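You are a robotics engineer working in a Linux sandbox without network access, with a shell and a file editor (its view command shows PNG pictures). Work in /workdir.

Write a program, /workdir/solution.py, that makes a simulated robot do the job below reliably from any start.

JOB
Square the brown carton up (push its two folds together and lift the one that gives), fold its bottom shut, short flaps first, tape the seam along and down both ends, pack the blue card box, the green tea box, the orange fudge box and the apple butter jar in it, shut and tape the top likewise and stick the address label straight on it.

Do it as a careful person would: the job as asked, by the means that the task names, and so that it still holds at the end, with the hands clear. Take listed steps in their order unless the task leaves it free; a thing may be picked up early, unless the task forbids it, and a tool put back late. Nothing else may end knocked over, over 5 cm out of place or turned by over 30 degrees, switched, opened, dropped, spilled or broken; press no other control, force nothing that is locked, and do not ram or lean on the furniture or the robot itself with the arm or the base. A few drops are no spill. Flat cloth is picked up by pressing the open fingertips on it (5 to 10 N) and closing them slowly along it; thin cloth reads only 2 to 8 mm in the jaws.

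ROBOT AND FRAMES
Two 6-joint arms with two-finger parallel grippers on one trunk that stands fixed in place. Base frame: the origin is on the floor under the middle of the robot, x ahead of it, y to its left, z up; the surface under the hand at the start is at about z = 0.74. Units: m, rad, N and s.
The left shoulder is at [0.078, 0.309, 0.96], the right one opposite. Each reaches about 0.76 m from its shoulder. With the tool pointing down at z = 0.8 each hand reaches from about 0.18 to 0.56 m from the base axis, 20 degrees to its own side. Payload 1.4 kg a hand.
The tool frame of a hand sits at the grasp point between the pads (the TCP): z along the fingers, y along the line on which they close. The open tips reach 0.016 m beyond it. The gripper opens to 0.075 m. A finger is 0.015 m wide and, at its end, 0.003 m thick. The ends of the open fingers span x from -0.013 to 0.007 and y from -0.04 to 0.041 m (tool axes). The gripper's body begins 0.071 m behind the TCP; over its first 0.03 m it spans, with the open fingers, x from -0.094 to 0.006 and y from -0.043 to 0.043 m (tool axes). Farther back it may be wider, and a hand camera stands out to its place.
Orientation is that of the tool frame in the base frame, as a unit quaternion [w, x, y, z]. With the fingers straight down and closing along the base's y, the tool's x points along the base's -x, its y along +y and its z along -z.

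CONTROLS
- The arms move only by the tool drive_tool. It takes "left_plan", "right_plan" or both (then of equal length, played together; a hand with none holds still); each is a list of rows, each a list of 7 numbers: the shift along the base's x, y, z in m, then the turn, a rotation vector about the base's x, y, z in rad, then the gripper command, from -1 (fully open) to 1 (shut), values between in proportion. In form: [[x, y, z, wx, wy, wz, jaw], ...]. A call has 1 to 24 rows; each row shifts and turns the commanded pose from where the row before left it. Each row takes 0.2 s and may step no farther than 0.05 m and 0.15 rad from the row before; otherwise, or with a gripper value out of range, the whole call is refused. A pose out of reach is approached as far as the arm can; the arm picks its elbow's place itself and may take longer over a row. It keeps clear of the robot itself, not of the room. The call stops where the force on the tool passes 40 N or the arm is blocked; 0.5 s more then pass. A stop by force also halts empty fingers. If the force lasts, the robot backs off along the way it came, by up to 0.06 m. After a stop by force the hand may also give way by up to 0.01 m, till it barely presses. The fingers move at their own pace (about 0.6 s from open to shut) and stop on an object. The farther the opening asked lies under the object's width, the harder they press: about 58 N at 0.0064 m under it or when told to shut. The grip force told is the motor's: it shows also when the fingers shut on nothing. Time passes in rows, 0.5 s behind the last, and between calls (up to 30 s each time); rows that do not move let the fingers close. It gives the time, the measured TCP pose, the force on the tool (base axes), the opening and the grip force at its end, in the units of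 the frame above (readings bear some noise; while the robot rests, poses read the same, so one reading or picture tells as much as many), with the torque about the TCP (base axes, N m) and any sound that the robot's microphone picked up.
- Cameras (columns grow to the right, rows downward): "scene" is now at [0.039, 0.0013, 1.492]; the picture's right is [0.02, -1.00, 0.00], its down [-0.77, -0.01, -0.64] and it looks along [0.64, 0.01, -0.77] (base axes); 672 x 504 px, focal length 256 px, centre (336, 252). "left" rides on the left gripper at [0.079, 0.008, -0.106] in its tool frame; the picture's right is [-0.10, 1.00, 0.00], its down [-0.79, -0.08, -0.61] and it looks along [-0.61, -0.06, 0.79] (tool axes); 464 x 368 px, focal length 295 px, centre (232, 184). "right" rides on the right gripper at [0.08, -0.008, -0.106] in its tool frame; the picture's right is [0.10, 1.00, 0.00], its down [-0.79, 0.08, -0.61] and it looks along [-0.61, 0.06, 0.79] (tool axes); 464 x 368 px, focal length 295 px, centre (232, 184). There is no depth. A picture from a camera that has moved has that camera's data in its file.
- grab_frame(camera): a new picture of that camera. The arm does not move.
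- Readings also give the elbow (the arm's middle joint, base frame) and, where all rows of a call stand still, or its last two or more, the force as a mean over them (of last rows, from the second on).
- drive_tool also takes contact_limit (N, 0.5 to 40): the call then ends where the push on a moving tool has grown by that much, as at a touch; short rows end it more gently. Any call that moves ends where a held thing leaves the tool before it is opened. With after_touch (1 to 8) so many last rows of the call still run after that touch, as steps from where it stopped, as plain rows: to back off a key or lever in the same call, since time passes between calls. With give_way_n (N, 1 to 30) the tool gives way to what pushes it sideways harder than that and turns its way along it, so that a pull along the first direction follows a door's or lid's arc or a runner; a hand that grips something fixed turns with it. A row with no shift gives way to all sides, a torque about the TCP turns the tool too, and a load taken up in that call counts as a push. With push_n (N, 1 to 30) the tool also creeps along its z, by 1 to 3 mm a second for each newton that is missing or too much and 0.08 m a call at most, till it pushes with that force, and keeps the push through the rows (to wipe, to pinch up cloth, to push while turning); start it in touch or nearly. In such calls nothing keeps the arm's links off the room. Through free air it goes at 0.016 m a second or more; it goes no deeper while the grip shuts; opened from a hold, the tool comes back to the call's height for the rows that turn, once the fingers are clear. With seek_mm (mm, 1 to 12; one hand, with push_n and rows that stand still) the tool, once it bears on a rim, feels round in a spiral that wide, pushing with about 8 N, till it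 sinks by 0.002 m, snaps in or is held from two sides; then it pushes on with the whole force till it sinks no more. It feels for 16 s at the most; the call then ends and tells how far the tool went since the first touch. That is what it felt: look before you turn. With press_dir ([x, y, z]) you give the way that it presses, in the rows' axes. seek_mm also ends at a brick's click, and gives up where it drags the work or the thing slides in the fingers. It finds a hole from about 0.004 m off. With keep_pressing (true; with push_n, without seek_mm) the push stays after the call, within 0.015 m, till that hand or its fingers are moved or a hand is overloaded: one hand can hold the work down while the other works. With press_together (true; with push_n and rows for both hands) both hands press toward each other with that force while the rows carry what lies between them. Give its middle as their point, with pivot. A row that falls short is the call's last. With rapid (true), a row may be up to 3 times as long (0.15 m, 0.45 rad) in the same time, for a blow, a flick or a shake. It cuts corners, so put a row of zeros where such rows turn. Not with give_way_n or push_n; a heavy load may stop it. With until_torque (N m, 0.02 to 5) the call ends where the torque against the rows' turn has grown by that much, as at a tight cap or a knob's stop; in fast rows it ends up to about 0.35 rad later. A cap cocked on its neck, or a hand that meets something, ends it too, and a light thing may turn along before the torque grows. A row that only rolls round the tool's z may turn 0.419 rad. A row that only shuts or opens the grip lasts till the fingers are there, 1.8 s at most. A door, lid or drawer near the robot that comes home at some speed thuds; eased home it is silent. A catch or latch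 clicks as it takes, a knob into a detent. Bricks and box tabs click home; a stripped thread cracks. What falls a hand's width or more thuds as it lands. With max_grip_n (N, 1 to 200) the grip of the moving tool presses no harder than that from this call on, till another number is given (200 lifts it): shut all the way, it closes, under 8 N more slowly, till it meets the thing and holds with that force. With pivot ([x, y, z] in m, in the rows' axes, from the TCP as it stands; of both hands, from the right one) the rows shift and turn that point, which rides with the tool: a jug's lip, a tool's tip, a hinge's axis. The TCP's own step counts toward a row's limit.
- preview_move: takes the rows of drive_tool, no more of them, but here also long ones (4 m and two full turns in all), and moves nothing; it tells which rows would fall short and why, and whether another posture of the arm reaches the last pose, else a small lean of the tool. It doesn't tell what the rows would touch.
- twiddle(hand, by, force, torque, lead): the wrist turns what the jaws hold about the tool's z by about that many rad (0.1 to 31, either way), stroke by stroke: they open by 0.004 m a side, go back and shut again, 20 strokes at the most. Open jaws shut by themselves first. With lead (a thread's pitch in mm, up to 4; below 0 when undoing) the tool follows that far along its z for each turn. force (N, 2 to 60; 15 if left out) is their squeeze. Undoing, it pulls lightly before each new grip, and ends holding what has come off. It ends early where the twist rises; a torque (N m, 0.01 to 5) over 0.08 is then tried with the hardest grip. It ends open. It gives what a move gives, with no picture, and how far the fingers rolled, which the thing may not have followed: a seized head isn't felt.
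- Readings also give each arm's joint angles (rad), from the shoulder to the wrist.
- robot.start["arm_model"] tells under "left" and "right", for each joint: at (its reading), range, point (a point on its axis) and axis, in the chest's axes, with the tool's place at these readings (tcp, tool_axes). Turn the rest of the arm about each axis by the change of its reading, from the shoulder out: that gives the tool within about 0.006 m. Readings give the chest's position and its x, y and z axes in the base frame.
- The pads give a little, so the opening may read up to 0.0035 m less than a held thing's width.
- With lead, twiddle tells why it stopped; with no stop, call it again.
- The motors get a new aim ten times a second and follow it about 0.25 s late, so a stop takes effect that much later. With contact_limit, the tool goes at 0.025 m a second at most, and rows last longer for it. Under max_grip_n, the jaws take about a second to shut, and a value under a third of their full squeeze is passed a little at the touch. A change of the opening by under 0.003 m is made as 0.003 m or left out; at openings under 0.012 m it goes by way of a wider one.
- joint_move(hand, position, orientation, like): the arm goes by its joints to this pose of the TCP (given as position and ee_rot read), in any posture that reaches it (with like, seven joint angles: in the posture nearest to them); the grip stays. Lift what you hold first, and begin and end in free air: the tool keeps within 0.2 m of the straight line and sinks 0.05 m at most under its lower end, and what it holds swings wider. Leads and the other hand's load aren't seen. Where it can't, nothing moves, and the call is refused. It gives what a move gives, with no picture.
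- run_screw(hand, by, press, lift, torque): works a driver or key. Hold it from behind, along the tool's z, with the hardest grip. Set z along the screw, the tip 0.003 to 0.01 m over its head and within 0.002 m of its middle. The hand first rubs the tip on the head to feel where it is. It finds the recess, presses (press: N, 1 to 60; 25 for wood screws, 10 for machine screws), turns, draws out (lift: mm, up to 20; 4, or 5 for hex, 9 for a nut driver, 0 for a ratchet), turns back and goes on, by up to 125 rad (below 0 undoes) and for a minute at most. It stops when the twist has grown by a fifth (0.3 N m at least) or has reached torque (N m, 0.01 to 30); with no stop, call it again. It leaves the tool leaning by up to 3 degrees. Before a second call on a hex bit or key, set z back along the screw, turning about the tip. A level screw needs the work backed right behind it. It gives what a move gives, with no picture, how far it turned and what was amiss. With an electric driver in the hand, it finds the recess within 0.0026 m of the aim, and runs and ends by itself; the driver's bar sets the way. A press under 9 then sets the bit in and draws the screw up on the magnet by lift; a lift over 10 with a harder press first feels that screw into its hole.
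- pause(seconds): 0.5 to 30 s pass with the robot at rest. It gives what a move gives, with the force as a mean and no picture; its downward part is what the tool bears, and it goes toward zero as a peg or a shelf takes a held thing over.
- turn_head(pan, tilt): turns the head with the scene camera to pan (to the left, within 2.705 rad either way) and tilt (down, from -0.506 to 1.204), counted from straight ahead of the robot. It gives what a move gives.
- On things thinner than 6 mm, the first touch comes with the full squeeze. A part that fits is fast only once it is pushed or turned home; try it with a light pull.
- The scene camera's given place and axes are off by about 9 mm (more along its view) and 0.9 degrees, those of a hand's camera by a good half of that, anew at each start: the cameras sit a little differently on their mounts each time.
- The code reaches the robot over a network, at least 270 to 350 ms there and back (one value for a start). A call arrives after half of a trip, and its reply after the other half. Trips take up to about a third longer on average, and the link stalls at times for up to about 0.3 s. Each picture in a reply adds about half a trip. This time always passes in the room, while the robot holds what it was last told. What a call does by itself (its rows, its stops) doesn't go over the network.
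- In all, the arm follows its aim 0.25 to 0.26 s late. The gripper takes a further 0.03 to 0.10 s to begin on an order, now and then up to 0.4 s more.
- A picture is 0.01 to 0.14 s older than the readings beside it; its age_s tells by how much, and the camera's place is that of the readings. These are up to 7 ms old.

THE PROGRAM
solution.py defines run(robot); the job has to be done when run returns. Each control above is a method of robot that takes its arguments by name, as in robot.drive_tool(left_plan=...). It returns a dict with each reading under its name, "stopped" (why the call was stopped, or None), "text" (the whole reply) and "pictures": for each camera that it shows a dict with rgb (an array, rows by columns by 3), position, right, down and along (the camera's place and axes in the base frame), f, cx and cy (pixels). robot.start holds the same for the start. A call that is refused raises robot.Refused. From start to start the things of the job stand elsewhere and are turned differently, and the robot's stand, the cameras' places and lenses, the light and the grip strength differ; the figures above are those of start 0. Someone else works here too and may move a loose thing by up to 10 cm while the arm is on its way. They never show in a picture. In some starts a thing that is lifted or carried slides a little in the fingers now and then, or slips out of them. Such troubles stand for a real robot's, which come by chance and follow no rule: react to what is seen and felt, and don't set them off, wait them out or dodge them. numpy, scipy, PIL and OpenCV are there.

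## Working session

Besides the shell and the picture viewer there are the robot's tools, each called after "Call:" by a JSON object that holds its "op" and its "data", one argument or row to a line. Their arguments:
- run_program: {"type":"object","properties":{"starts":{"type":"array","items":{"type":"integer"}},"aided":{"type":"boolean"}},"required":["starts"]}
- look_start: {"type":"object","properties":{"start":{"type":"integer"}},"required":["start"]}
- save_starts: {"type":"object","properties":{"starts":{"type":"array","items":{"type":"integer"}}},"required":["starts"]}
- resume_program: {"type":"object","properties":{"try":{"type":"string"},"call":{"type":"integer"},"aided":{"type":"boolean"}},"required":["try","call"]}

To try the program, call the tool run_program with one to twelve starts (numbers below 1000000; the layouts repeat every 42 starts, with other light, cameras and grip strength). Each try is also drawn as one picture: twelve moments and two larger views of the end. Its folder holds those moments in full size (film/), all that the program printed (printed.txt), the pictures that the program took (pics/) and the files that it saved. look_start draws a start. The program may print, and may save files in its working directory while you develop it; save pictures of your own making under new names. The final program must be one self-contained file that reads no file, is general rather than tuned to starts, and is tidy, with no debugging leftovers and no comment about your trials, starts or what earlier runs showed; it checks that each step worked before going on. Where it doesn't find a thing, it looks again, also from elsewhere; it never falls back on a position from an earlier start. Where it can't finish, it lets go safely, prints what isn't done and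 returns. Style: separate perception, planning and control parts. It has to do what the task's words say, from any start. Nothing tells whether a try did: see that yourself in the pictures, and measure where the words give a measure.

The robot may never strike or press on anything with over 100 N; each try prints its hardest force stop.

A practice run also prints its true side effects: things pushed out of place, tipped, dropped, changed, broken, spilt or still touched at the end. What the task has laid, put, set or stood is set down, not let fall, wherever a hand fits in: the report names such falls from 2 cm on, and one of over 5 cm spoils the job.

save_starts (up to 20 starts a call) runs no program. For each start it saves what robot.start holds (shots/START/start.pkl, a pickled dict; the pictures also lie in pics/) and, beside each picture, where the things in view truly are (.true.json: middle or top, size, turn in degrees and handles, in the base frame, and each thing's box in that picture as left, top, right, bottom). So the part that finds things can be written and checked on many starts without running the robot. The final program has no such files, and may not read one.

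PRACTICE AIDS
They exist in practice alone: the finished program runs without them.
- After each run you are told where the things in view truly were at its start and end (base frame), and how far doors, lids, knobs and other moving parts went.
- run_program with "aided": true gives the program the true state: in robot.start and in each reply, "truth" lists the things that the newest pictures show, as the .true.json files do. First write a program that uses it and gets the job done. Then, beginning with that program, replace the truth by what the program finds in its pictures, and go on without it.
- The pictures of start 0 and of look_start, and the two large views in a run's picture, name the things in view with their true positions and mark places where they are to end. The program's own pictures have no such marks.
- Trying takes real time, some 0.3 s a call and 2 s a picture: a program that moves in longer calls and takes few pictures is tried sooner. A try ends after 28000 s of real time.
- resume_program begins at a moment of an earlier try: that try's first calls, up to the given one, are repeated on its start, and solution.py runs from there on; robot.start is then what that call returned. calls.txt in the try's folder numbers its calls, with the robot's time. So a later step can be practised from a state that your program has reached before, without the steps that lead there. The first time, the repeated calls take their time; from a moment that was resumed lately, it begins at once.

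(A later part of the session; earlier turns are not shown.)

```bash
cd /workdir && cat > t_fold.py <<'E'
"""t_fold.py RUN near|far : angle/lever of the pushing fingertip per call"""
import dv,pickle,sys
from core import *
run,kind=sys.argv[1:3]
for st,L in dv.logs(run):
    L=[e for e in L if 'state' in e]; out=[]; last=None; note0=None; F=None
    for n,name,r,note in pickle.load(open(f'runs/{run}_start{st}/calls.pkl','rb')):
        if not note.startswith('fold'): continue
        if name=='grab_frame':
            e=[e for e in L if e['n']==n][0]; S=loads(e['state']); F=S['scene'].carton.rim
            for a,x in zip(ARMS,S['errors']): a.errors=x
            continue
        if F is None or name!='drive_tool': continue
        P={a:Frame(*a.chain(dv.joints(r,a))[:2]) for a in ARMS}; g={a:r[a.name+'_finger_gap'] for a in ARMS}
        zr=F.axes.T@P[RIGHT].axes[:,2]; zl=F.axes.T@P[LEFT].axes[:,2]
        if not(g[RIGHT]>.07 and zr[0]>.45 and abs(zr[1])<.4): continue
        pr=F.local(P[RIGHT].place(V(0,-.0375,.016)))*1e3; pl=F.local(P[LEFT].place(V(0,.028,.016)))*1e3
        if length(pr-V(-60,0,30))>75: continue
        up=zl[2]<-.46
        if kind=='near' and not up: u,w,h=pr[0]+81.7,pr[2],pl
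        elif kind=='far' and up: u,w,h=81.7-pl[0],pl[2],pr
        else: continue
        if last is None or n>last+4: out.append('\n%d %s %d:'%(st,note[9:12],n)); h0=h
        last=n; out.append('%d/%d'%(np.degrees(np.arctan2(u,w)),np.hypot(u,w))+('(%+d)'%(h-h0)[0] if abs((h-h0)[0])>5 else ''))
    print(*out,end='')
E
python t_fold.py 095 near; echo; python t_fold.py 095 far
```

```text
42 bot 263: -19/65 -10/60 -1/65 2/64 7/65 16/63 25/51 26/52 25/52 26/53 36/57 47/56 58/57 59/57 66/57 69/55 70/52 78/52 92/48 96/47 97/46 
42 top 680: -19/65 -10/60 -1/64 2/64 8/63(-5) 16/62 27/60(-6) 37/60 48/59 58/58 58/56 68/53 82/48 94/45 97/44 97/44 98/44(+5)
44 bot 248: -18/65 -9/59 0/65 3/65 8/66 17/68 26/65 36/50 37/48 37/54 47/57 58/58 58/58 65/58 66/58 72/57 85/52 99/46 100/46 
44 top 654: -19/65 -11/61 -1/63 2/63 8/64 14/59 25/57 38/57 49/58 60/56 60/56 69/53 82/50 92/47(+6) 94/45 94/45 94/45(+5)
46 bot 268: -20/65 -10/61 -1/65 2/64 8/62 16/61 26/54 38/47 38/49 38/49 38/51 45/54(+8) 59/46(+9) 60/46(+8) 60/47(+7) 60/47(+7) 65/49(+9) 151/40 151/40 150/38 148/38 143/37 147/38(+5) 147/38 
46 bot 320: -19/66 -10/60 0/66 3/66 9/66 16/63 25/56 37/46 37/49 37/51(+5) 35/57 46/58 57/61 59/60 59/60 59/58 66/58 74/54 85/51 100/47 101/46 102/45
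47 bot 290: -19/65 -10/60 -1/62 2/63 7/63 17/65 25/66 37/66 46/65 54/65 56/64 56/60 65/57 76/52 94/46 98/45 98/45 97/45
51 bot 280: -20/66 -11/60 -3/63 2/62 7/65 15/58 23/52 25/53 26/54 37/55 48/56 63/54 63/54 60/54 65/55 66/53 80/48 96/45 95/45 103/45 102/45 102/45 
51 top 720: -19/63 -10/59 -1/63(+6) 3/65(+6) 7/65 17/66 27/68 36/68 44/67 46/67 47/66 47/66 54/61 66/56 78/51 89/47 96/44 96/44
52 bot 308: -18/64 -9/60 -1/62 2/63 7/63 16/65 25/62 36/62 47/62 57/61 67/56 85/46 87/46 87/46 87/46 93/46 96/45 97/44 
52 top 733: -20/65 -9/60 -2/63 3/63 8/64 17/64 27/63(-5) 37/64 48/64 49/63 54/67 54/66 54/65 54/64 60/62 62/61 73/55 88/49 98/45 98/44 98/45(+5)
53 bot 424: -19/65 -10/61 -1/65 3/64 8/65 16/58 26/56 37/51(+6) 37/51(+5) 37/52 46/47(+5) 47/49 47/52 57/54 70/52 84/50 87/49 87/48 85/48 89/48(+5) 95/46 97/45 97/45 
53 top 826: -19/65 -10/61 -1/65 3/64 8/64 12/52 13/53 15/57 24/54 26/59(-5) 36/57(-5) 48/57(-5) 60/53 61/53 61/50 72/48 82/46(+5) 97/43(+7) 96/44 96/43 95/43 98/43 99/42 98/42(+5)
54 bot 306: -18/67 -10/62 -1/64 1/63 7/63 15/56 24/52 25/52 26/52 26/58 37/67 45/66 46/66 57/63 57/61 64/55(+5) 83/48 93/46(+6) 100/44 99/44
56 bot 252: -20/65 -10/59 -1/64 3/63 7/64 16/62 24/57 35/50 36/50 36/51 37/54 47/54 59/53 69/51 72/51 72/51 72/51 81/50 95/48 95/47 95/46 97/45 98/45 
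56 top 647: -19/65 -11/60 0/66 3/65 7/65 13/56(-5) 18/36(-6) 19/38(-6) 20/40 28/101 28/102 28/102 
56 top 690: -20/66 -11/62 0/66(-5) 5/71(-5) 5/68(-6) 8/64(-5) 14/53 14/54 15/59 24/57 36/57(-5) 48/55(-6) 58/54(-5) 59/55(-6) 60/53(-5) 72/48 89/42 88/42 88/42 88/42 94/43 94/44 99/43 99/43 99/43
57 bot 277: -19/65 -10/58 -2/62 2/64 7/63 16/65 25/58 36/43 36/43 37/45 38/45 47/50 59/52 71/53 73/53 72/52 71/52 76/53(+7) 83/55(+6) 94/48 98/47(+5)

42 bot 284: -73/12 -15/48 -14/60 -10/56 -6/58 2/57 6/57 14/57 23/58 32/58 56/61 60/62 59/61 60/61 61/59 66/54 75/51 84/48 86/55 89/57 94/62 94/61 94/61(-26) 
42 top 697: -16/48 -14/62 -9/57 -1/55 2/55 9/54 14/55 19/56 28/57 46/57 73/73 86/93 85/89 75/78 79/83 78/80(+5) 29/124(+5) 
42 top 739: -15/60 -17/58(+10) -17/59(+18) -17/57(+27) -7/53(+40) -11/53(+49) -16/56(+58) -17/57(+63) -3/52(+63) 0/48(+64) -17/58(+66) -24/63(+65) -19/60(+67) -16/55(+69) -11/52(+70) -21/54(+69) -26/74(+67) -25/72(+68) -17/58(+68) -8/53(+68) 1/55(+68) 8/55(+68) 18/59(+68) 17/58(+68) 13/57(+68) 22/58(+68) 40/63(+67) 36/58(+68) 32/57(+68) 41/57(+68) 53/59(+68) 64/58(+68) 73/57(+68) 85/59(+68) 85/57(+68) 84/56(+68) 85/58(+68) 87/60(+68) 93/63(+68) 94/63(+72) 94/63(+40)
44 bot 267: -61/11 -15/48 -14/61 -10/59 -3/57 1/56 6/55 11/54 20/57 30/57 48/58 77/71 84/75 77/62 68/53 68/53 71/52 78/51 83/56 89/58 93/60 93/60(+5) 93/60(-25) 
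44 top 671: -15/48 -16/60 -13/53 -3/54 1/55 5/55 14/55 22/54 36/54 49/54 64/67 67/72 70/70 68/63 68/53 69/48 69/48 72/50 86/54 90/61 92/60 92/57 92/58(-25)
46 bot 342: -14/50 -13/59 -10/57 -7/56 0/57 5/57 12/56 23/56 29/55 43/55 65/60 70/63 71/63 70/63 75/62 75/60 75/56 72/55 72/51 79/49 82/55 85/57 90/57 90/56 90/56(-25)
47 bot 308: -15/49 -15/59 -12/57 -1/55 2/55 9/56 13/56 22/57 31/60 47/61 60/62 88/71 87/73 86/61 80/56 79/53 80/49 81/50 87/54 93/60 93/60 93/60(-25)
51 bot 302: -15/50 -16/59 -11/53 -4/53 1/54 7/55 14/54 21/56 36/57 44/57 71/78 81/79 74/60 65/53 65/51 67/47 70/50 72/55 82/54 88/56 92/61 91/62 91/62(-25) 
51 top 738: -37/9 -13/45 -15/58 -10/59 -1/57 2/57 7/58 12/56 17/57 18/56 33/56 49/58 76/78 82/88 81/87 79/83 80/86 81/86(+7) 33/128(+6) 
51 top 782: -13/64 -15/53(+10) -11/50(+17) -16/53(+27) -6/50(+39) -5/52(+51) -14/57(+58) -14/59(+65) -18/61(+64) -15/61(+65) -18/60(+68) -18/59(+69) -19/57(+70) -19/57(+70) -16/60(+69) -16/58(+69) -15/52(+69) -9/51(+65) 3/56(+68) 13/57(+68) 8/58(+67) 17/58(+68) 14/57(+68) 24/58(+68) 29/57(+68) 38/59(+68) 46/58(+68) 57/57(+68) 66/62(+68) 75/57(+68) 84/55(+68) 86/55(+68) 94/60(+68) 94/60(+70) 94/60(+39)
52 bot 326: -40/10 -15/49 -15/58 -10/53 0/55 4/57 9/56 15/56 20/57 33/58 48/61 58/62 89/77 88/74 85/61 78/54 76/52 78/49 81/52 89/57 94/60 94/60 94/60(-24) 
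52 top 754: -13/55 -14/57 -12/53 -6/53 -2/52 5/52 14/53 22/54 36/54 48/55 62/59 88/100 88/99 83/75 82/72 84/73 84/72 35/118 35/118(-38) -51/249(-38) 10/193(-38) 
52 top 798: -15/62 -15/60(+9) 3/49(+18) -7/50(+27) -11/52(+40) -24/62(+50) -24/62(+59) -24/61(+64) -11/57(+63) -14/59(+64) -19/60(+67) -18/60(+68) -14/55(+71) -16/55(+72) -15/52(+73) -18/63(+69) -17/61(+69) -15/57(+69) -9/54(+68) 2/53(+68) 14/54(+69) 9/55(+69) 17/59(+69) 14/56(+68) 24/55(+68) 32/58(+69) 42/59(+69) 49/66(+68) 59/59(+69) 58/57(+68) 54/56(+69) 58/59(+69) 70/57(+69) 82/55(+69) 88/56(+68) 90/57(+69) 96/61(+68) 95/61(+71) 95/61(+40)
53 bot 447: -16/53 -14/58 -12/55 -5/56 1/56 5/57 13/58 19/55 34/56 53/59 79/77 82/74 73/58 66/55 64/51 68/50 72/53 79/51 83/55 88/56 92/60 92/61 92/61(-26) 
53 top 850: -16/44 -15/57 -10/59 -2/57 3/57 8/57 11/56 15/55 19/55 37/57 48/58 74/74 87/85 85/90 77/78 80/77 80/78(+5) 41/143(+5) 
53 top 879: -16/61 -16/61(+10) -15/59(+17) -16/59(+28) -15/58(+40) -15/59(+51) -16/58(+58) -16/57(+64) -2/51(+64) 0/45(+65) -6/47(+66) -11/49(+66) -14/51(+67) -19/57(+69) -24/64(+71) -26/66(+72) -23/66(+67) -22/65(+67) -16/59(+67) -9/53(+64) 1/53(+66) 15/56(+66) 11/55(+66) 5/55(+66) 14/57(+66) 28/57(+66) 26/58(+66) 22/57(+66) 29/57(+66) 37/58(+66) 45/60(+66) 58/60(+66) 64/57(+66) 73/55(+66) 84/53(+67) 85/52(+67) 92/58(+67) 92/58(+70) 92/58(+41)
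54 bot 326: -48/14 -16/47 -16/59 -11/55 -4/55 1/55 8/55 12/54 20/55 37/56 59/68 71/84 68/80 63/75 64/77 64/77(+8) 34/152(+8) 
54 bot 368: -16/58 -16/58(+10) -14/57(+18) -14/56(+29) -15/56(+39) -14/56(+50) -16/56(+59) -18/59(+66) -12/55(+64) -16/54(+66) -14/57(+67) -19/57(+67) -19/59(+69) -13/57(+71) -16/55(+73) -17/55(+73) -22/63(+69) -21/63(+70) -16/56(+70) -8/55(+69) 0/57(+69) 9/57(+69) 15/59(+69) 15/59(+70) 12/58(+70) 17/59(+69) 27/58(+70) 36/56(+70) 53/65(+70) 64/56(+70) 59/52(+70) 51/57(+70) 59/58(+70) 71/58(+70) 84/56(+69) 81/56(+70) 90/56(+69) 92/57(+69) 97/58(+69) 97/59(+74) 97/61(+42)
56 bot 275: -69/13 -18/47 -14/59 -11/57 -6/57 0/57 4/57 13/56 29/61 33/59 40/61 58/62 89/77 88/68 87/57 81/53 80/50 80/50 89/56 96/57 95/58 95/58(-25) 
56 top 715: -17/46 -12/61 -11/56 -2/55 1/56 7/56 12/56 17/55 17/55 20/56 37/57 54/60 77/83 83/91 81/86 72/77 75/80 75/80(+5) 27/131(+6) 
56 top 759: -16/60 -16/59(+11) -24/62(+18) -23/62(+29) -19/60(+40) -10/54(+51) -10/54(+58) -8/53(+65) -4/52(+64) -6/54(+64) -22/59(+68) -25/62(+70) -23/61(+71) -22/59(+74) -24/58(+73) -16/57(+71) -16/56(+70) -14/55(+70) -8/55(+69) 2/55(+69) 13/57(+70) 9/56(+70) 17/56(+69) 14/56(+69) 20/58(+70) 29/58(+69) 38/58(+69) 47/59(+70) 55/57(+70) 66/60(+70) 75/55(+70) 84/51(+70) 85/51(+69) 91/61(+69) 91/62(+74) 91/62(+41)
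57 bot 298: -68/12 -16/49 -15/58 -11/58 -6/58 0/57 6/59 14/59 21/57 31/58 48/58 64/60 89/78 89/70 87/59 80/56 78/50 79/48 81/51 89/55 95/60 95/59 95/59(-27)
```

```bash
cd /workdir && ls && wc -l src/*
```

```text
__pycache__
build.py
core.py
crop.py
cs.py
dv.py
e_cal.py
e_err.py
e_job.py
e_pack.py
e_prev.py
e_self.py
e_self2.py
e_self3.py
e_survey.py
e_tmp.py
ed.py
gunoff.py
hm.py
lay.py
layouts.pkl
lib.py
m1.txt
mock.py
mont.py
near.py
old
p0.txt
p1.txt
pics
pl0.txt
pl1.txt
pl2.txt
runs
s1.py
s2.py
s3.py
s4.py
sc.py
shots
solution.py
src
start0
t1.py
t_a.py
t_amb.py
t_arc.py
t_arm.py
t_arms.py
t_b.py
t_c.py
t_cal.py
t_cal2.py
t_cal3.py
t_cal4.py
t_cal5.py
t_cal6.py
t_cam.py
t_conf.py
t_conf2.py
t_cov.py
t_err.py
t_fit.py
t_fold.py
t_held.py
t_lay.py
t_map.py
t_pair.py
t_per.py
t_pin.py
t_places.py
t_pnp.py
t_self.py
t_self3.py
t_self4.py
t_stow.py
t_tape.py
t_tip.py
t_tmp.py
tmp_m.py
tp.py
tr.py
trc.py
v
vis.py
why.py
   149 src/10_geometry.py
   145 src/20_robot.py
   263 src/30_things.py
   403 src/40_perception.py
   236 src/50_planning.py
   478 src/60_scripts.py
   132 src/65_places.py
   218 src/70_control.py
   107 src/75_eye.py
   556 src/80_job.py
    70 src/hook.py
  2757 total
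```

```bash
cd /workdir && cat src/70_control.py
```

```text
# ======================================================================================
# Control
# ======================================================================================

class Driver:
    """Moves the arms along paths. A push is made by aiming beyond the place with the soft joints."""

    def __init__(self, robot):
        self.robot = robot
        self.reading = dict(robot.start)
        self.heard = set()
        self.aim, self.key, self.bias, self.give = {}, {}, {}, {}
        self.load = dict.fromkeys(ARMS)         # weight and its centre in the tool frame
        self.bracing = None                     # the arm that takes up the other's push, till the next move
        for arm in ARMS:
            self.restart(arm, self.gap(arm))

    def joints(self, arm):
        return np.array(self.reading[f'{arm.name}_joint angles'])[[0, 1, 3, 4, 5, 6]]

    def pose(self, arm):
        return Frame(*arm.chain(self.joints(arm))[:2])

    def read_pose(self, arm):
        """The pose as the robot reckons it, in which its rows count."""
        w, x, y, z = self.reading[f'{arm.name}_ee_rot']
        return Frame(V(*self.reading[f'{arm.name}_position']), Rotation.from_quat([x, y, z, w]).as_matrix())

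    def gap(self, arm):
        return self.reading[f'{arm.name}_finger_gap']

    def is_parked(self, arm):
        return np.abs(self.joints(arm) - Arm.PARKED).max() < 0.15

    def where(self, arm, spot=TIP):
        return self.pose(arm).place(spot)

    def here(self, arm):
        """The hand's measured pose as a path of one key."""
        key, pose = self.key[arm], self.pose(arm)
        return replace(key, points=pose.place(key.spot), turns=pose.axes, pushes=NIL)

    def error(self, arm):
        """From where the hand's spot is to where it should be."""
        key = self.key[arm]
        return key.points[0] - self.where(arm, key.spot)

    def restart(self, arm, gap, held=None):
        pose = self.pose(arm)
        self.aim[arm] = self.read_pose(arm)
        self.key[arm] = Path(arm, pose.place(TIP), pose.axes, gap, held=held)
        self.bias[arm] = self.give[arm] = NIL

    def call(self, name, **arguments):
        try:
            reply = getattr(self.robot, name)(**arguments)
        except self.robot.Refused as refusal:
            raise Setback(f'{name} was refused: {refusal}') from None
        self.reading.update(reply)
        self.heard.update((reply.get('heard') or '').split(', '))
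        return reply

    def pause(self, seconds):
        self.call('pause', seconds=seconds)

    def command(self, paths, **options):
        """Send the keys of the paths, which are close together, as rows."""
        if self.bracing and all(path.arm is not self.bracing for path in paths):
            paths = [*paths, self.key[self.bracing][[0] * len(paths[0])]]
        courses, self.bracing = {}, None
        for path in paths:
            arm = path.arm
            joints = replace(path, pushes=path.pushes + self.bias[arm]).aims()[0]
            if self.load[arm]:
                weight, centre = self.load[arm]
                joints = joints + weight * arm.jacobian(path.joints()[0], centre)[..., 2] / Arm.STIFFNESS
            tcp, turns = arm.ideal(joints.clip(Arm.LOW + (0.02, 0.02, 0.4, 0.02, 0.1, 0.02), Arm.HIGH - 0.02))[:2]
            courses[arm] = (Path(arm, self.aim[arm].origin, self.aim[arm].axes, path.gaps[0], spot=NIL)
                            + Path(arm, tcp, turns, path.gaps, spot=NIL))
        counts = np.max([course.steps(0.048) for course in courses.values()], 0)
        courses = {arm: course[:1] + course.divided(counts) for arm, course in courses.items()}
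        for first in range(0, counts.sum(), 24):
            plans = {}
            for arm, course in courses.items():
                part = course[first:first + 25]
                plans[f'{arm.name}_plan'] = np.c_[np.diff(part.points, axis=0),
                                                  turn_between(part.turns[:-1], part.turns[1:]),
                                                  np.clip(1 - 2 * part.gaps[1:] / OPEN, -1, 1)].tolist()
            reply = self.call('drive_tool', **plans, **options)
            for arm, course in courses.items():
                last = min(first + 24, len(course) - 1)
                self.aim[arm] = Frame(course.points[last], course.turns[last])
            if reply['stopped'] or 'out of reach' in reply['text']:
                for arm in ARMS if reply['stopped'] else courses:
                    self.restart(arm, self.key[arm].gaps[0], self.key[arm].held)
                raise Setback(reply['stopped'] or 'an arm fell short')
        for path in paths:
            self.key[path.arm] = path[-1:].shifted(-self.give[path.arm])

    def follow(self, *paths, step=0.02, every=200, steer=(), press=(), guard=None, until=None):
        """Go along the paths together, looking at the readings after every so many rows.

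        Arms in steer are brought back to their paths. Arms in press are steered across their push
        and go along it as far as it takes to keep it up. A lag over guard is a setback, and the
        sound named in until ends the move.
        """
        courses = [self.key[path.arm] + path for path in paths]
        if any(course[1:].joints()[1].min() < -0.02 for course in courses):
            raise Setback('the move is out of reach')
        counts = np.max([course.steps(step) for course in courses], 0)
        courses = [course.divided(counts) for course in courses]
        for first in range(0, counts.sum(), every):
            for course in courses:
                self.swing_bias(course.arm, course.pushes[first])
            self.command([course[first:first + every].shifted(self.give[course.arm]) for course in courses])
            for path in paths:
                if guard and length(self.error(path.arm)) > guard:
                    raise Setback(f'the {path.arm.name} hand met something')
                if path.arm in steer or path.arm in press:
                    self.correct(path.arm, path.arm in press)
            if until in self.heard:
                break

    def bear(self, path, guard=0.025):
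        """Push a stiff crease along a path, and wait where it lags. The other hand takes up the push."""
        arm, holder = path.arm, other(path.arm)
        course = self.key[arm] + path
        course = course.divided(course.steps(0.012))
        self.felt(holder)
        held = self.key[holder].shifted(-self.error(holder) * (1, 1, 0))
        for key in (course[i:i + 1] for i in range(len(course))):
            self.swing_bias(arm, key.pushes[0])
            for _ in range(4):
                back = 0.8 * (key.pushes + self.bias[arm]) * (1, 1, 0)
                self.command([key, replace(held, pushes=held.pushes - back)])
                self.bracing, self.key[holder], lag = holder, held, length(self.error(arm))
                self.correct(arm)
                self.correct(holder, pressing=True)
                self.give[holder] = NIL
                if lag < 0.009:
                    break
            if lag > guard:
                raise Setback(f'the {arm.name} hand met something')

    def swing_bias(self, arm, push):
        """What a push has lacked turns along with it."""
        before = self.key[arm].pushes[0]
        if min(length(before), length(push)) > 1 and before @ push > 0:
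            self.bias[arm] = turn_of(np.cross(before, push) / length(before) / length(push)) @ self.bias[arm]

    def correct(self, arm, pressing=False):
        key, error = self.key[arm], self.error(arm)
        directions = np.eye(3)
        self.give[arm] = NIL
        if pressing and length(key.pushes[0]) > 1:
            normal, *across = np.linalg.svd(key.pushes)[2]
            directions = np.array(across)
            self.bias[arm] = self.bias[arm] - normal * (self.bias[arm] @ normal)
            self.give[arm] = -normal * np.clip(error @ normal, -0.025, 0.025)
        jacobian = arm.jacobian(self.joints(arm), key.spot) @ directions.T
        softness = jacobian.T @ (jacobian / Arm.STIFFNESS[:, None])
        bias = self.bias[arm] + 0.6 * np.linalg.solve(softness, directions @ error) @ directions
        self.bias[arm] = bias * min(1, (4 if pressing else 7) / max(length(bias), 1e-9))

    def felt(self, arm):
        """How far off its path a pressing hand has met the surface; it goes on from there."""
        give, self.give[arm] = self.give[arm], NIL
        self.key[arm] = self.key[arm].shifted(give)
        return give

    def settle(self, *arms, within=0.0015, tries=5):
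        """Work off what friction leaves between free hands and their places."""
        for _ in range(tries):
            off = [arm for arm in arms if length(self.error(arm)) > within]
            if not off:
                break
            for arm in off:
                self.correct(arm)
            self.command([self.key[arm] for arm in off])

    def relax(self, *arms):
        """Stop pushing and stay where the hands are."""
        for arm in arms:
            self.bias[arm] = self.give[arm] = NIL
            self.key[arm] = replace(self.here(arm), pushes=self.key[arm].pushes)
        self.follow(*[self.here(arm) for arm in arms])

    def unload(self, arm):
        self.load[arm], self.key[arm] = None, replace(self.key[arm], held=None)

    def grip(self, arm, gap, force=200):
        """Move the fingers alone and tell the opening that they come to."""
        self.key[arm] = replace(self.key[arm], gaps=gap)
        jaw = float(np.clip(1 - 2 * gap / OPEN, -1, 1))
        self.call('drive_tool', **{f'{arm.name}_plan': [[0] * 6 + [jaw]]}, max_grip_n=force)
        return self.gap(arm)

    def travel(self, path, room):
        """Go through free air to the first key of a path."""
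        arm, goal = path.arm, replace(path[:1], pushes=NIL)
        room = room.solid().beside(self.here(other(arm)))
        gap = max(goal.gaps[0], self.gap(arm)) if goal.held is None else self.gap(arm)
        postures = [self.joints(arm), *room.route(arm, self.joints(arm), goal.joints()[0][0], gap, goal.held)]
        stride = 0.11 if goal.held is None else 0.07
        joints = np.concatenate([[*np.linspace(a, b, int(np.abs(b - a).max() / stride) + 2)[1:], b]
                                 for a, b in zip(postures, postures[1:])])
        tcp, turns = arm.chain(joints)[:2]
        clear = np.r_[room.clearance(arm, joints[:-1], gap) > 0.025, True]
        gaps = np.where(clear.cumsum() > 0, goal.gaps[0], self.key[arm].gaps[0])    # the jaws wait till they are clear
        self.bias[arm] = self.give[arm] = NIL
        self.command([replace(goal, points=tcp + turns @ goal.spot, turns=turns, gaps=gaps)])
        pose, aim = self.read_pose(arm), self.aim[arm]
        off, skew = pose.origin - aim.origin, turn_between(aim.axes, pose.axes)
        if goal.held is None and length(off) < 0.04:
            share = 0.9 if length(off) > 0.008 or length(skew) > 0.06 else 0.3
            self.aim[arm] = Frame(aim.origin + share * off, turn_of(share * skew) @ aim.axes)
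```

```bash
cd /workdir && cat src/80_job.py | sed -n 1,330p
```

```text
# ======================================================================================
# The job
# ======================================================================================

class Job:
    """The steps of the job. Each looks, acts and checks, and can be begun again after a setback."""

    TRIES = 5
    SQUARE = 83                         # the least angle between the walls that will do
    GOODS_GRIP, LABEL_GRIP = 12, 20

    def __init__(self, robot):
        self.driver = Driver(robot)
        self.eye = Eye(self.driver)
        self.scene = self.places = self.gun_home = None
        self.sprung = {}                        # angles to which the flaps go back if the hands let go
        self.carried = {}                       # for a hand: what it carries, and the paths to put that back

    def steps(self):
        return {'find the things': self.survey,
                'make room': self.make_room,
                'square the carton': self.square,
                'stand it bottom up': lambda: self.stand(self.places.upturned),
                'fold the bottom shut': lambda: self.fold(self.places.upturned),
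                'tape the bottom': self.tape,
                'lay it on its side': self.tumble,
                'stand it upright': lambda: self.stand(self.places.upright),
                **{f'pack the {name}': lambda name=name: self.pack(name) for name in STOWAGE},
                'fold the top shut': lambda: self.fold(self.places.upright),
                'tape the top': self.tape,
                'stick the label on': self.label,
                'put the tape gun back': self.return_gun}

    def run(self):
        names = list(self.steps())
        for name, step in self.steps().items():
            if not self.attempt(name, step):
                print('Not done: ' + '; '.join(names[names.index(name):]) + '.')
                return
        self.park()
        print('The carton is packed, taped and labelled.')

    def attempt(self, name, step):
        for _ in range(self.TRIES):
            try:
                step()
                return True
            except Setback as setback:
                print(f'Trying to {name}: {setback}.')
                self.recover()
        return False

    def recover(self):
        """Put down what the hands hold, let go and get clear."""
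        if self.sprung:
            self.sprung, self.scene.carton = {}, replace(self.scene.carton, **self.sprung)
        for action in (self.let_go, self.back_off, self.put_down, self.park):
            for arm in ARMS:
                try:
                    action(arm)
                except Setback as setback:
                    print(f'Getting the {arm.name} hand clear: {setback}.')

    def let_go(self, arm):
        """Stop pushing, and open jaws that pinch something which is not being carried."""
        driver = self.driver
        driver.relax(arm)
        if driver.gap(arm) < 0.01:
            self.carried.pop(arm, None)
            driver.unload(arm)
        if arm not in self.carried and driver.key[arm].gaps[0] == 0 and driver.gap(arm) > 0.001:
            driver.grip(arm, min(driver.gap(arm) + 0.03, OPEN))

    def back_off(self, arm):
        driver = self.driver
        if not driver.is_parked(arm):
            driver.follow(plan_retreat(driver.here(arm), self.room().beside(driver.here(other(arm)))), step=0.015)

    def room(self, *without):
        carried = [thing for thing, _, _ in self.carried.values()]
        return self.scene.room(*without, *carried) if self.scene else UNKNOWN_ROOM

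    def park(self, *arms):
        for arm in arms or (RIGHT, LEFT):
            if not self.driver.is_parked(arm):
                self.go(posture(arm, Arm.PARKED))

    def go(self, *paths):
        for path in paths:
            self.driver.travel(path, self.room())

    def look(self, *shapes, **free):
        """Find the carton with the arms out of the way."""
        self.park()
        return self.eye.carton(shapes or [self.scene.carton], **free)

    def survey(self):
        self.park()
        self.eye.calibrate()
        self.scene = self.eye.survey()
        self.places, self.gun_home = choose_places(self.scene), self.scene.gun

    # ---- Carrying ----

    def pick_up(self, thing, take, lift, width, force):
        """Take a thing that reads so wide in the jaws and lift it."""
        driver, arm = self.driver, take.arm
        self.go(take)
        self.eye.confirm(thing, arm if isinstance(thing, Good) else None)
        driver.follow(take, step=0.012, every=4, steer=[arm], guard=0.02)
        driver.settle(arm)
        self.carried[arm] = thing, lift[:1] + replace(take[-1:], gaps=0, held=lift.held), take[::-1]
        if abs(driver.grip(arm, 0, force) - width) > 0.008:
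            raise Setback(f'the {thing.name} is not in the jaws')
        driver.relax(arm)
        if isinstance(thing, Gun):
            driver.load[arm] = Gun.WEIGHT, driver.pose(arm).local(thing.frame.place(Gun.CENTRE))
        driver.follow(lift)
        if abs(driver.gap(arm) - width) > 0.008:
            raise Setback(f'the {thing.name} has slipped')

    def put_down(self, arm, *paths):
        """Set down what a hand carries, at the end of the given way or else where it was taken."""
        driver = self.driver
        if arm not in self.carried:
            return
        lower, leave = paths or self.carried[arm][1:]
        if length(driver.where(arm, NIL) - lower.tcp()[0]) > 0.03:
            self.go(lower)
        driver.follow(lower.shifted(0.004 * UP), step=0.012, every=4, steer=[arm], guard=0.03)
        driver.follow(replace(lower[-1:], pushes=downward(4)), step=0.004)
        driver.unload(arm)
        driver.relax(arm)
        del self.carried[arm]
        driver.grip(arm, leave.gaps[0])
        driver.follow(leave[1:], step=0.015)

    def move(self, good, target, plan):
        take, lift, lower, leave = plan
        self.pick_up(good, take, lift, good.size[1], self.GOODS_GRIP)
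        self.go(lower)
        self.put_down(take.arm, lower, leave)
        self.scene.goods[good.name] = target
        self.park()
        self.scene.goods[good.name] = self.eye.thing(target)

    def slide_gun(self, target):
        driver, scene = self.driver, self.scene
        self.park()
        gun = scene.gun = self.eye.thing(scene.gun)
        if gun.is_near(target, 0.02, 6):
            return
        take, slide, leave = plan_gun_slide(gun, target, self.room(gun))
        self.go(take)
        self.eye.confirm(gun)
        driver.follow(take, step=0.012, every=4, steer=[RIGHT], guard=0.02)
        driver.settle(RIGHT)
        if abs(driver.grip(RIGHT, 0) - Gun.HANDLE) > 0.008:
            driver.grip(RIGHT, GUN_GAP)
            raise Setback('the tape gun is not in the jaws')
        driver.follow(slide, step=0.012, every=6, steer=[RIGHT])
        driver.relax(RIGHT)
        driver.grip(RIGHT, GUN_GAP)
        driver.follow(leave[1:])
        scene.gun = target
        self.park()
        gun = scene.gun = self.eye.thing(target)
        if not gun.is_near(target, 0.03, 12):
            raise Setback('the tape gun is not at its place')

    def return_gun(self):
        self.slide_gun(plan_gun_return(self.scene.gun, self.gun_home, self.room(self.scene.gun)))

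    def clear(self, needed, *but):
        """Move the goods that stand where space is needed."""
        goods = self.scene.goods
        for name in sorted(goods, key=lambda name: -goods[name].y):
            if goods[name] not in but and in_the_way(goods[name], needed):
                self.park()
                good = goods[name] = self.eye.thing(goods[name])
                self.move(good, *plan_clearing(good, self.scene, needed))

    def make_room(self):
        self.clear(self.places.needed)
        self.place_flat(self.look())
        self.park_gun()

    def park_gun(self):
        driver, scene = self.driver, self.scene
        for _ in range(4):
            self.park()
            gun = scene.gun = self.eye.thing(scene.gun)
            try:
                target = plan_gun_parking(scene, self.places)[0]
            except Setback:
                behind, pull = plan_gun_pull(gun, self.room(gun))
                self.go(behind)
                self.eye.confirm(gun)
                driver.follow(behind, step=0.012, every=4, steer=[RIGHT], guard=0.02)
                driver.follow(pull, step=0.008)
            else:
                return None if target is gun else self.slide_gun(target)
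        raise Setback('the tape gun is out of reach')

    # ---- Erecting ----

    def drag(self, flat, paths):
        """Slide the flat carton under the fingertips."""
        driver, arms = self.driver, [path.arm for path in paths]
        self.go(*paths)
        self.eye.confirm(flat)
        driver.follow(*[path[:2] for path in paths], step=0.015, every=3, steer=arms)
        driver.follow(*[path[2:-2] for path in paths], step=0.008, every=3, press=arms)
        driver.follow(*[path[[-3] * 3] for path in paths], every=1, press=arms)
        driver.relax(*arms)
        driver.follow(*[path[-1:] for path in paths])

    def place_flat(self, flat):
        """Bring the carton to its place for squaring, as far as can be, and tell where it has got to."""
        for _ in range(3):
            target = replace(self.places.flat, shear=flat.shear)
            if flat.shear > 40 or flat.is_near(target, 0.018, 5):
                break
            try:
                plan = cheapest(enumerate((ARMS, [RIGHT])), lambda arms: plan_drag(flat, target, self.room(flat), arms), 1)[1]
            except Setback:
                break
            self.drag(flat, plan.paths)
            flat = self.look(target, flat)
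        return flat

    def look_opened(self):
        """Find the lying carton, however far it has opened."""
        carton = self.look(*[replace(self.scene.carton, shear=shear) for shear in (2, 45, 90)], shear=4)
        if carton.shear < 6:
            carton = self.scene.carton = replace(carton, shear=2)
        return carton

    def pin(self, flat, land, nudge, pin, leave):
        """Feel for the table, then for the ledge by which the lower flap juts out, and press on that.

        Tell by how much the ledge is off the planned one.
        """
        driver, amends = self.driver, NIL
        for _ in range(4):
            driver.follow(land[:2], step=0.01, every=3, steer=[LEFT])
            driver.follow(land[2:], step=0.003)
            table = driver.where(LEFT)[2]
            shift = amends + (table - TABLE_Z + 0.0005) * UP
            driver.follow(nudge[:1].shifted(shift), step=0.004)
            driver.follow(nudge[1:].shifted(shift), step=0.004, every=1, steer=[LEFT])
            shift = shift - driver.error(LEFT) * (1, 1, 0)
            driver.follow(pin.shifted(shift), step=0.004)
            layers = round((driver.where(LEFT)[2] - table) / (Carton.CARD + 0.0004) + 0.15)
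            if layers == 1:
                return shift
            amends = amends + (flat.frame.along(0.006, 0, 0.002) if layers < 1 else -0.002 * UP)
            driver.relax(LEFT)
            driver.follow(leave[:2].shifted(shift), step=0.01)
        raise Setback('the fingertip does not find the lower flap')

    def square(self):
        driver = self.driver
        flat = self.place_flat(self.look_opened() if self.scene.carton.shear > 2 else self.look())
        if flat.shear > self.SQUARE:
            return
        land, nudge, pin, leave, meet, arc, back = plan_squaring(flat, self.room(flat))
        self.go(land, meet)
        self.eye.confirm(flat)
        pinned = self.pin(flat, land, nudge, pin, leave)
        along, across = flat.frame.axes.T[:2]
        ahead = (NUDGE + pinned @ along) * along
        driver.follow(meet[:3].shifted(ahead), step=0.01, every=3, steer=[RIGHT])
        driver.follow(meet[3:].shifted(ahead), step=0.003)
        slid = 0.002 - driver.error(RIGHT) @ across
        if slid > 0.024:
            raise Setback('the carton slides away')
        self.scene.carton = replace(flat, shear=90)
        driver.bear(arc.shifted(ahead + slid * across), guard=0.035)
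        driver.pause(15)
        driver.relax(RIGHT)
        driver.follow(back.shifted(ahead + slid * across))
        driver.relax(LEFT)
        driver.follow(leave.shifted(pinned), step=0.01)
        if self.look_opened().shear < self.SQUARE:
            raise Setback('the carton is not square')

    def stand(self, target):
        driver, tube = self.driver, self.look()
        enter, hook, pinch, carry, land, leave = plan_raising(tube, target, self.room(tube))
        self.go(enter)
        self.eye.confirm(tube)
        driver.follow(enter, step=0.012, every=3, steer=[LEFT], guard=0.015)
        driver.follow(hook, step=0.015)
        driver.follow(pinch)
        driver.grip(LEFT, 0)
        driver.follow(carry, step=0.015, every=6, steer=[LEFT], guard=0.04)
        driver.follow(land, step=0.008, every=5, steer=[LEFT], guard=0.04)
        driver.relax(LEFT)
        driver.grip(LEFT, OPEN)
        driver.follow(leave, step=0.015)
        self.scene.carton = replace(target, shear=tube.shear)
        if not self.look(self.scene.carton, tube, **({} if tube.tail_shut else dict(shear=2))).standing:
            raise Setback('the carton does not stand')

    def clamp(self, plan):
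        """Take the carton by its ends through a plan's moves."""
        driver = self.driver
        clamps, moves, releases = (plan.paths[i::3] for i in range(3))
        self.go(*clamps)
        self.eye.confirm(self.scene.carton)
        driver.follow(*[path[:2] for path in clamps], step=0.015)
        driver.settle(*ARMS)
        driver.follow(*[path[2:] for path in clamps], step=0.006)
        driver.follow(*moves, step=0.008)
        driver.follow(*releases, step=0.01)

    def tumble(self):
        carton, target = self.look(), self.places.lying
        self.clamp(plan_tumble(carton, target, self.room(carton)))
        self.scene.carton = target
        if self.look(target, carton).standing:
            raise Setback('the carton has not gone over')

    # ---- Sealing ----

    def steady(self, target):
        """Hold the open carton at its place with the right hand; tell the way to let go of it."""
        driver, carton = self.driver, self.scene.carton
        target = replace(carton, x=target.x, y=target.y, yaw=target.yaw)
```

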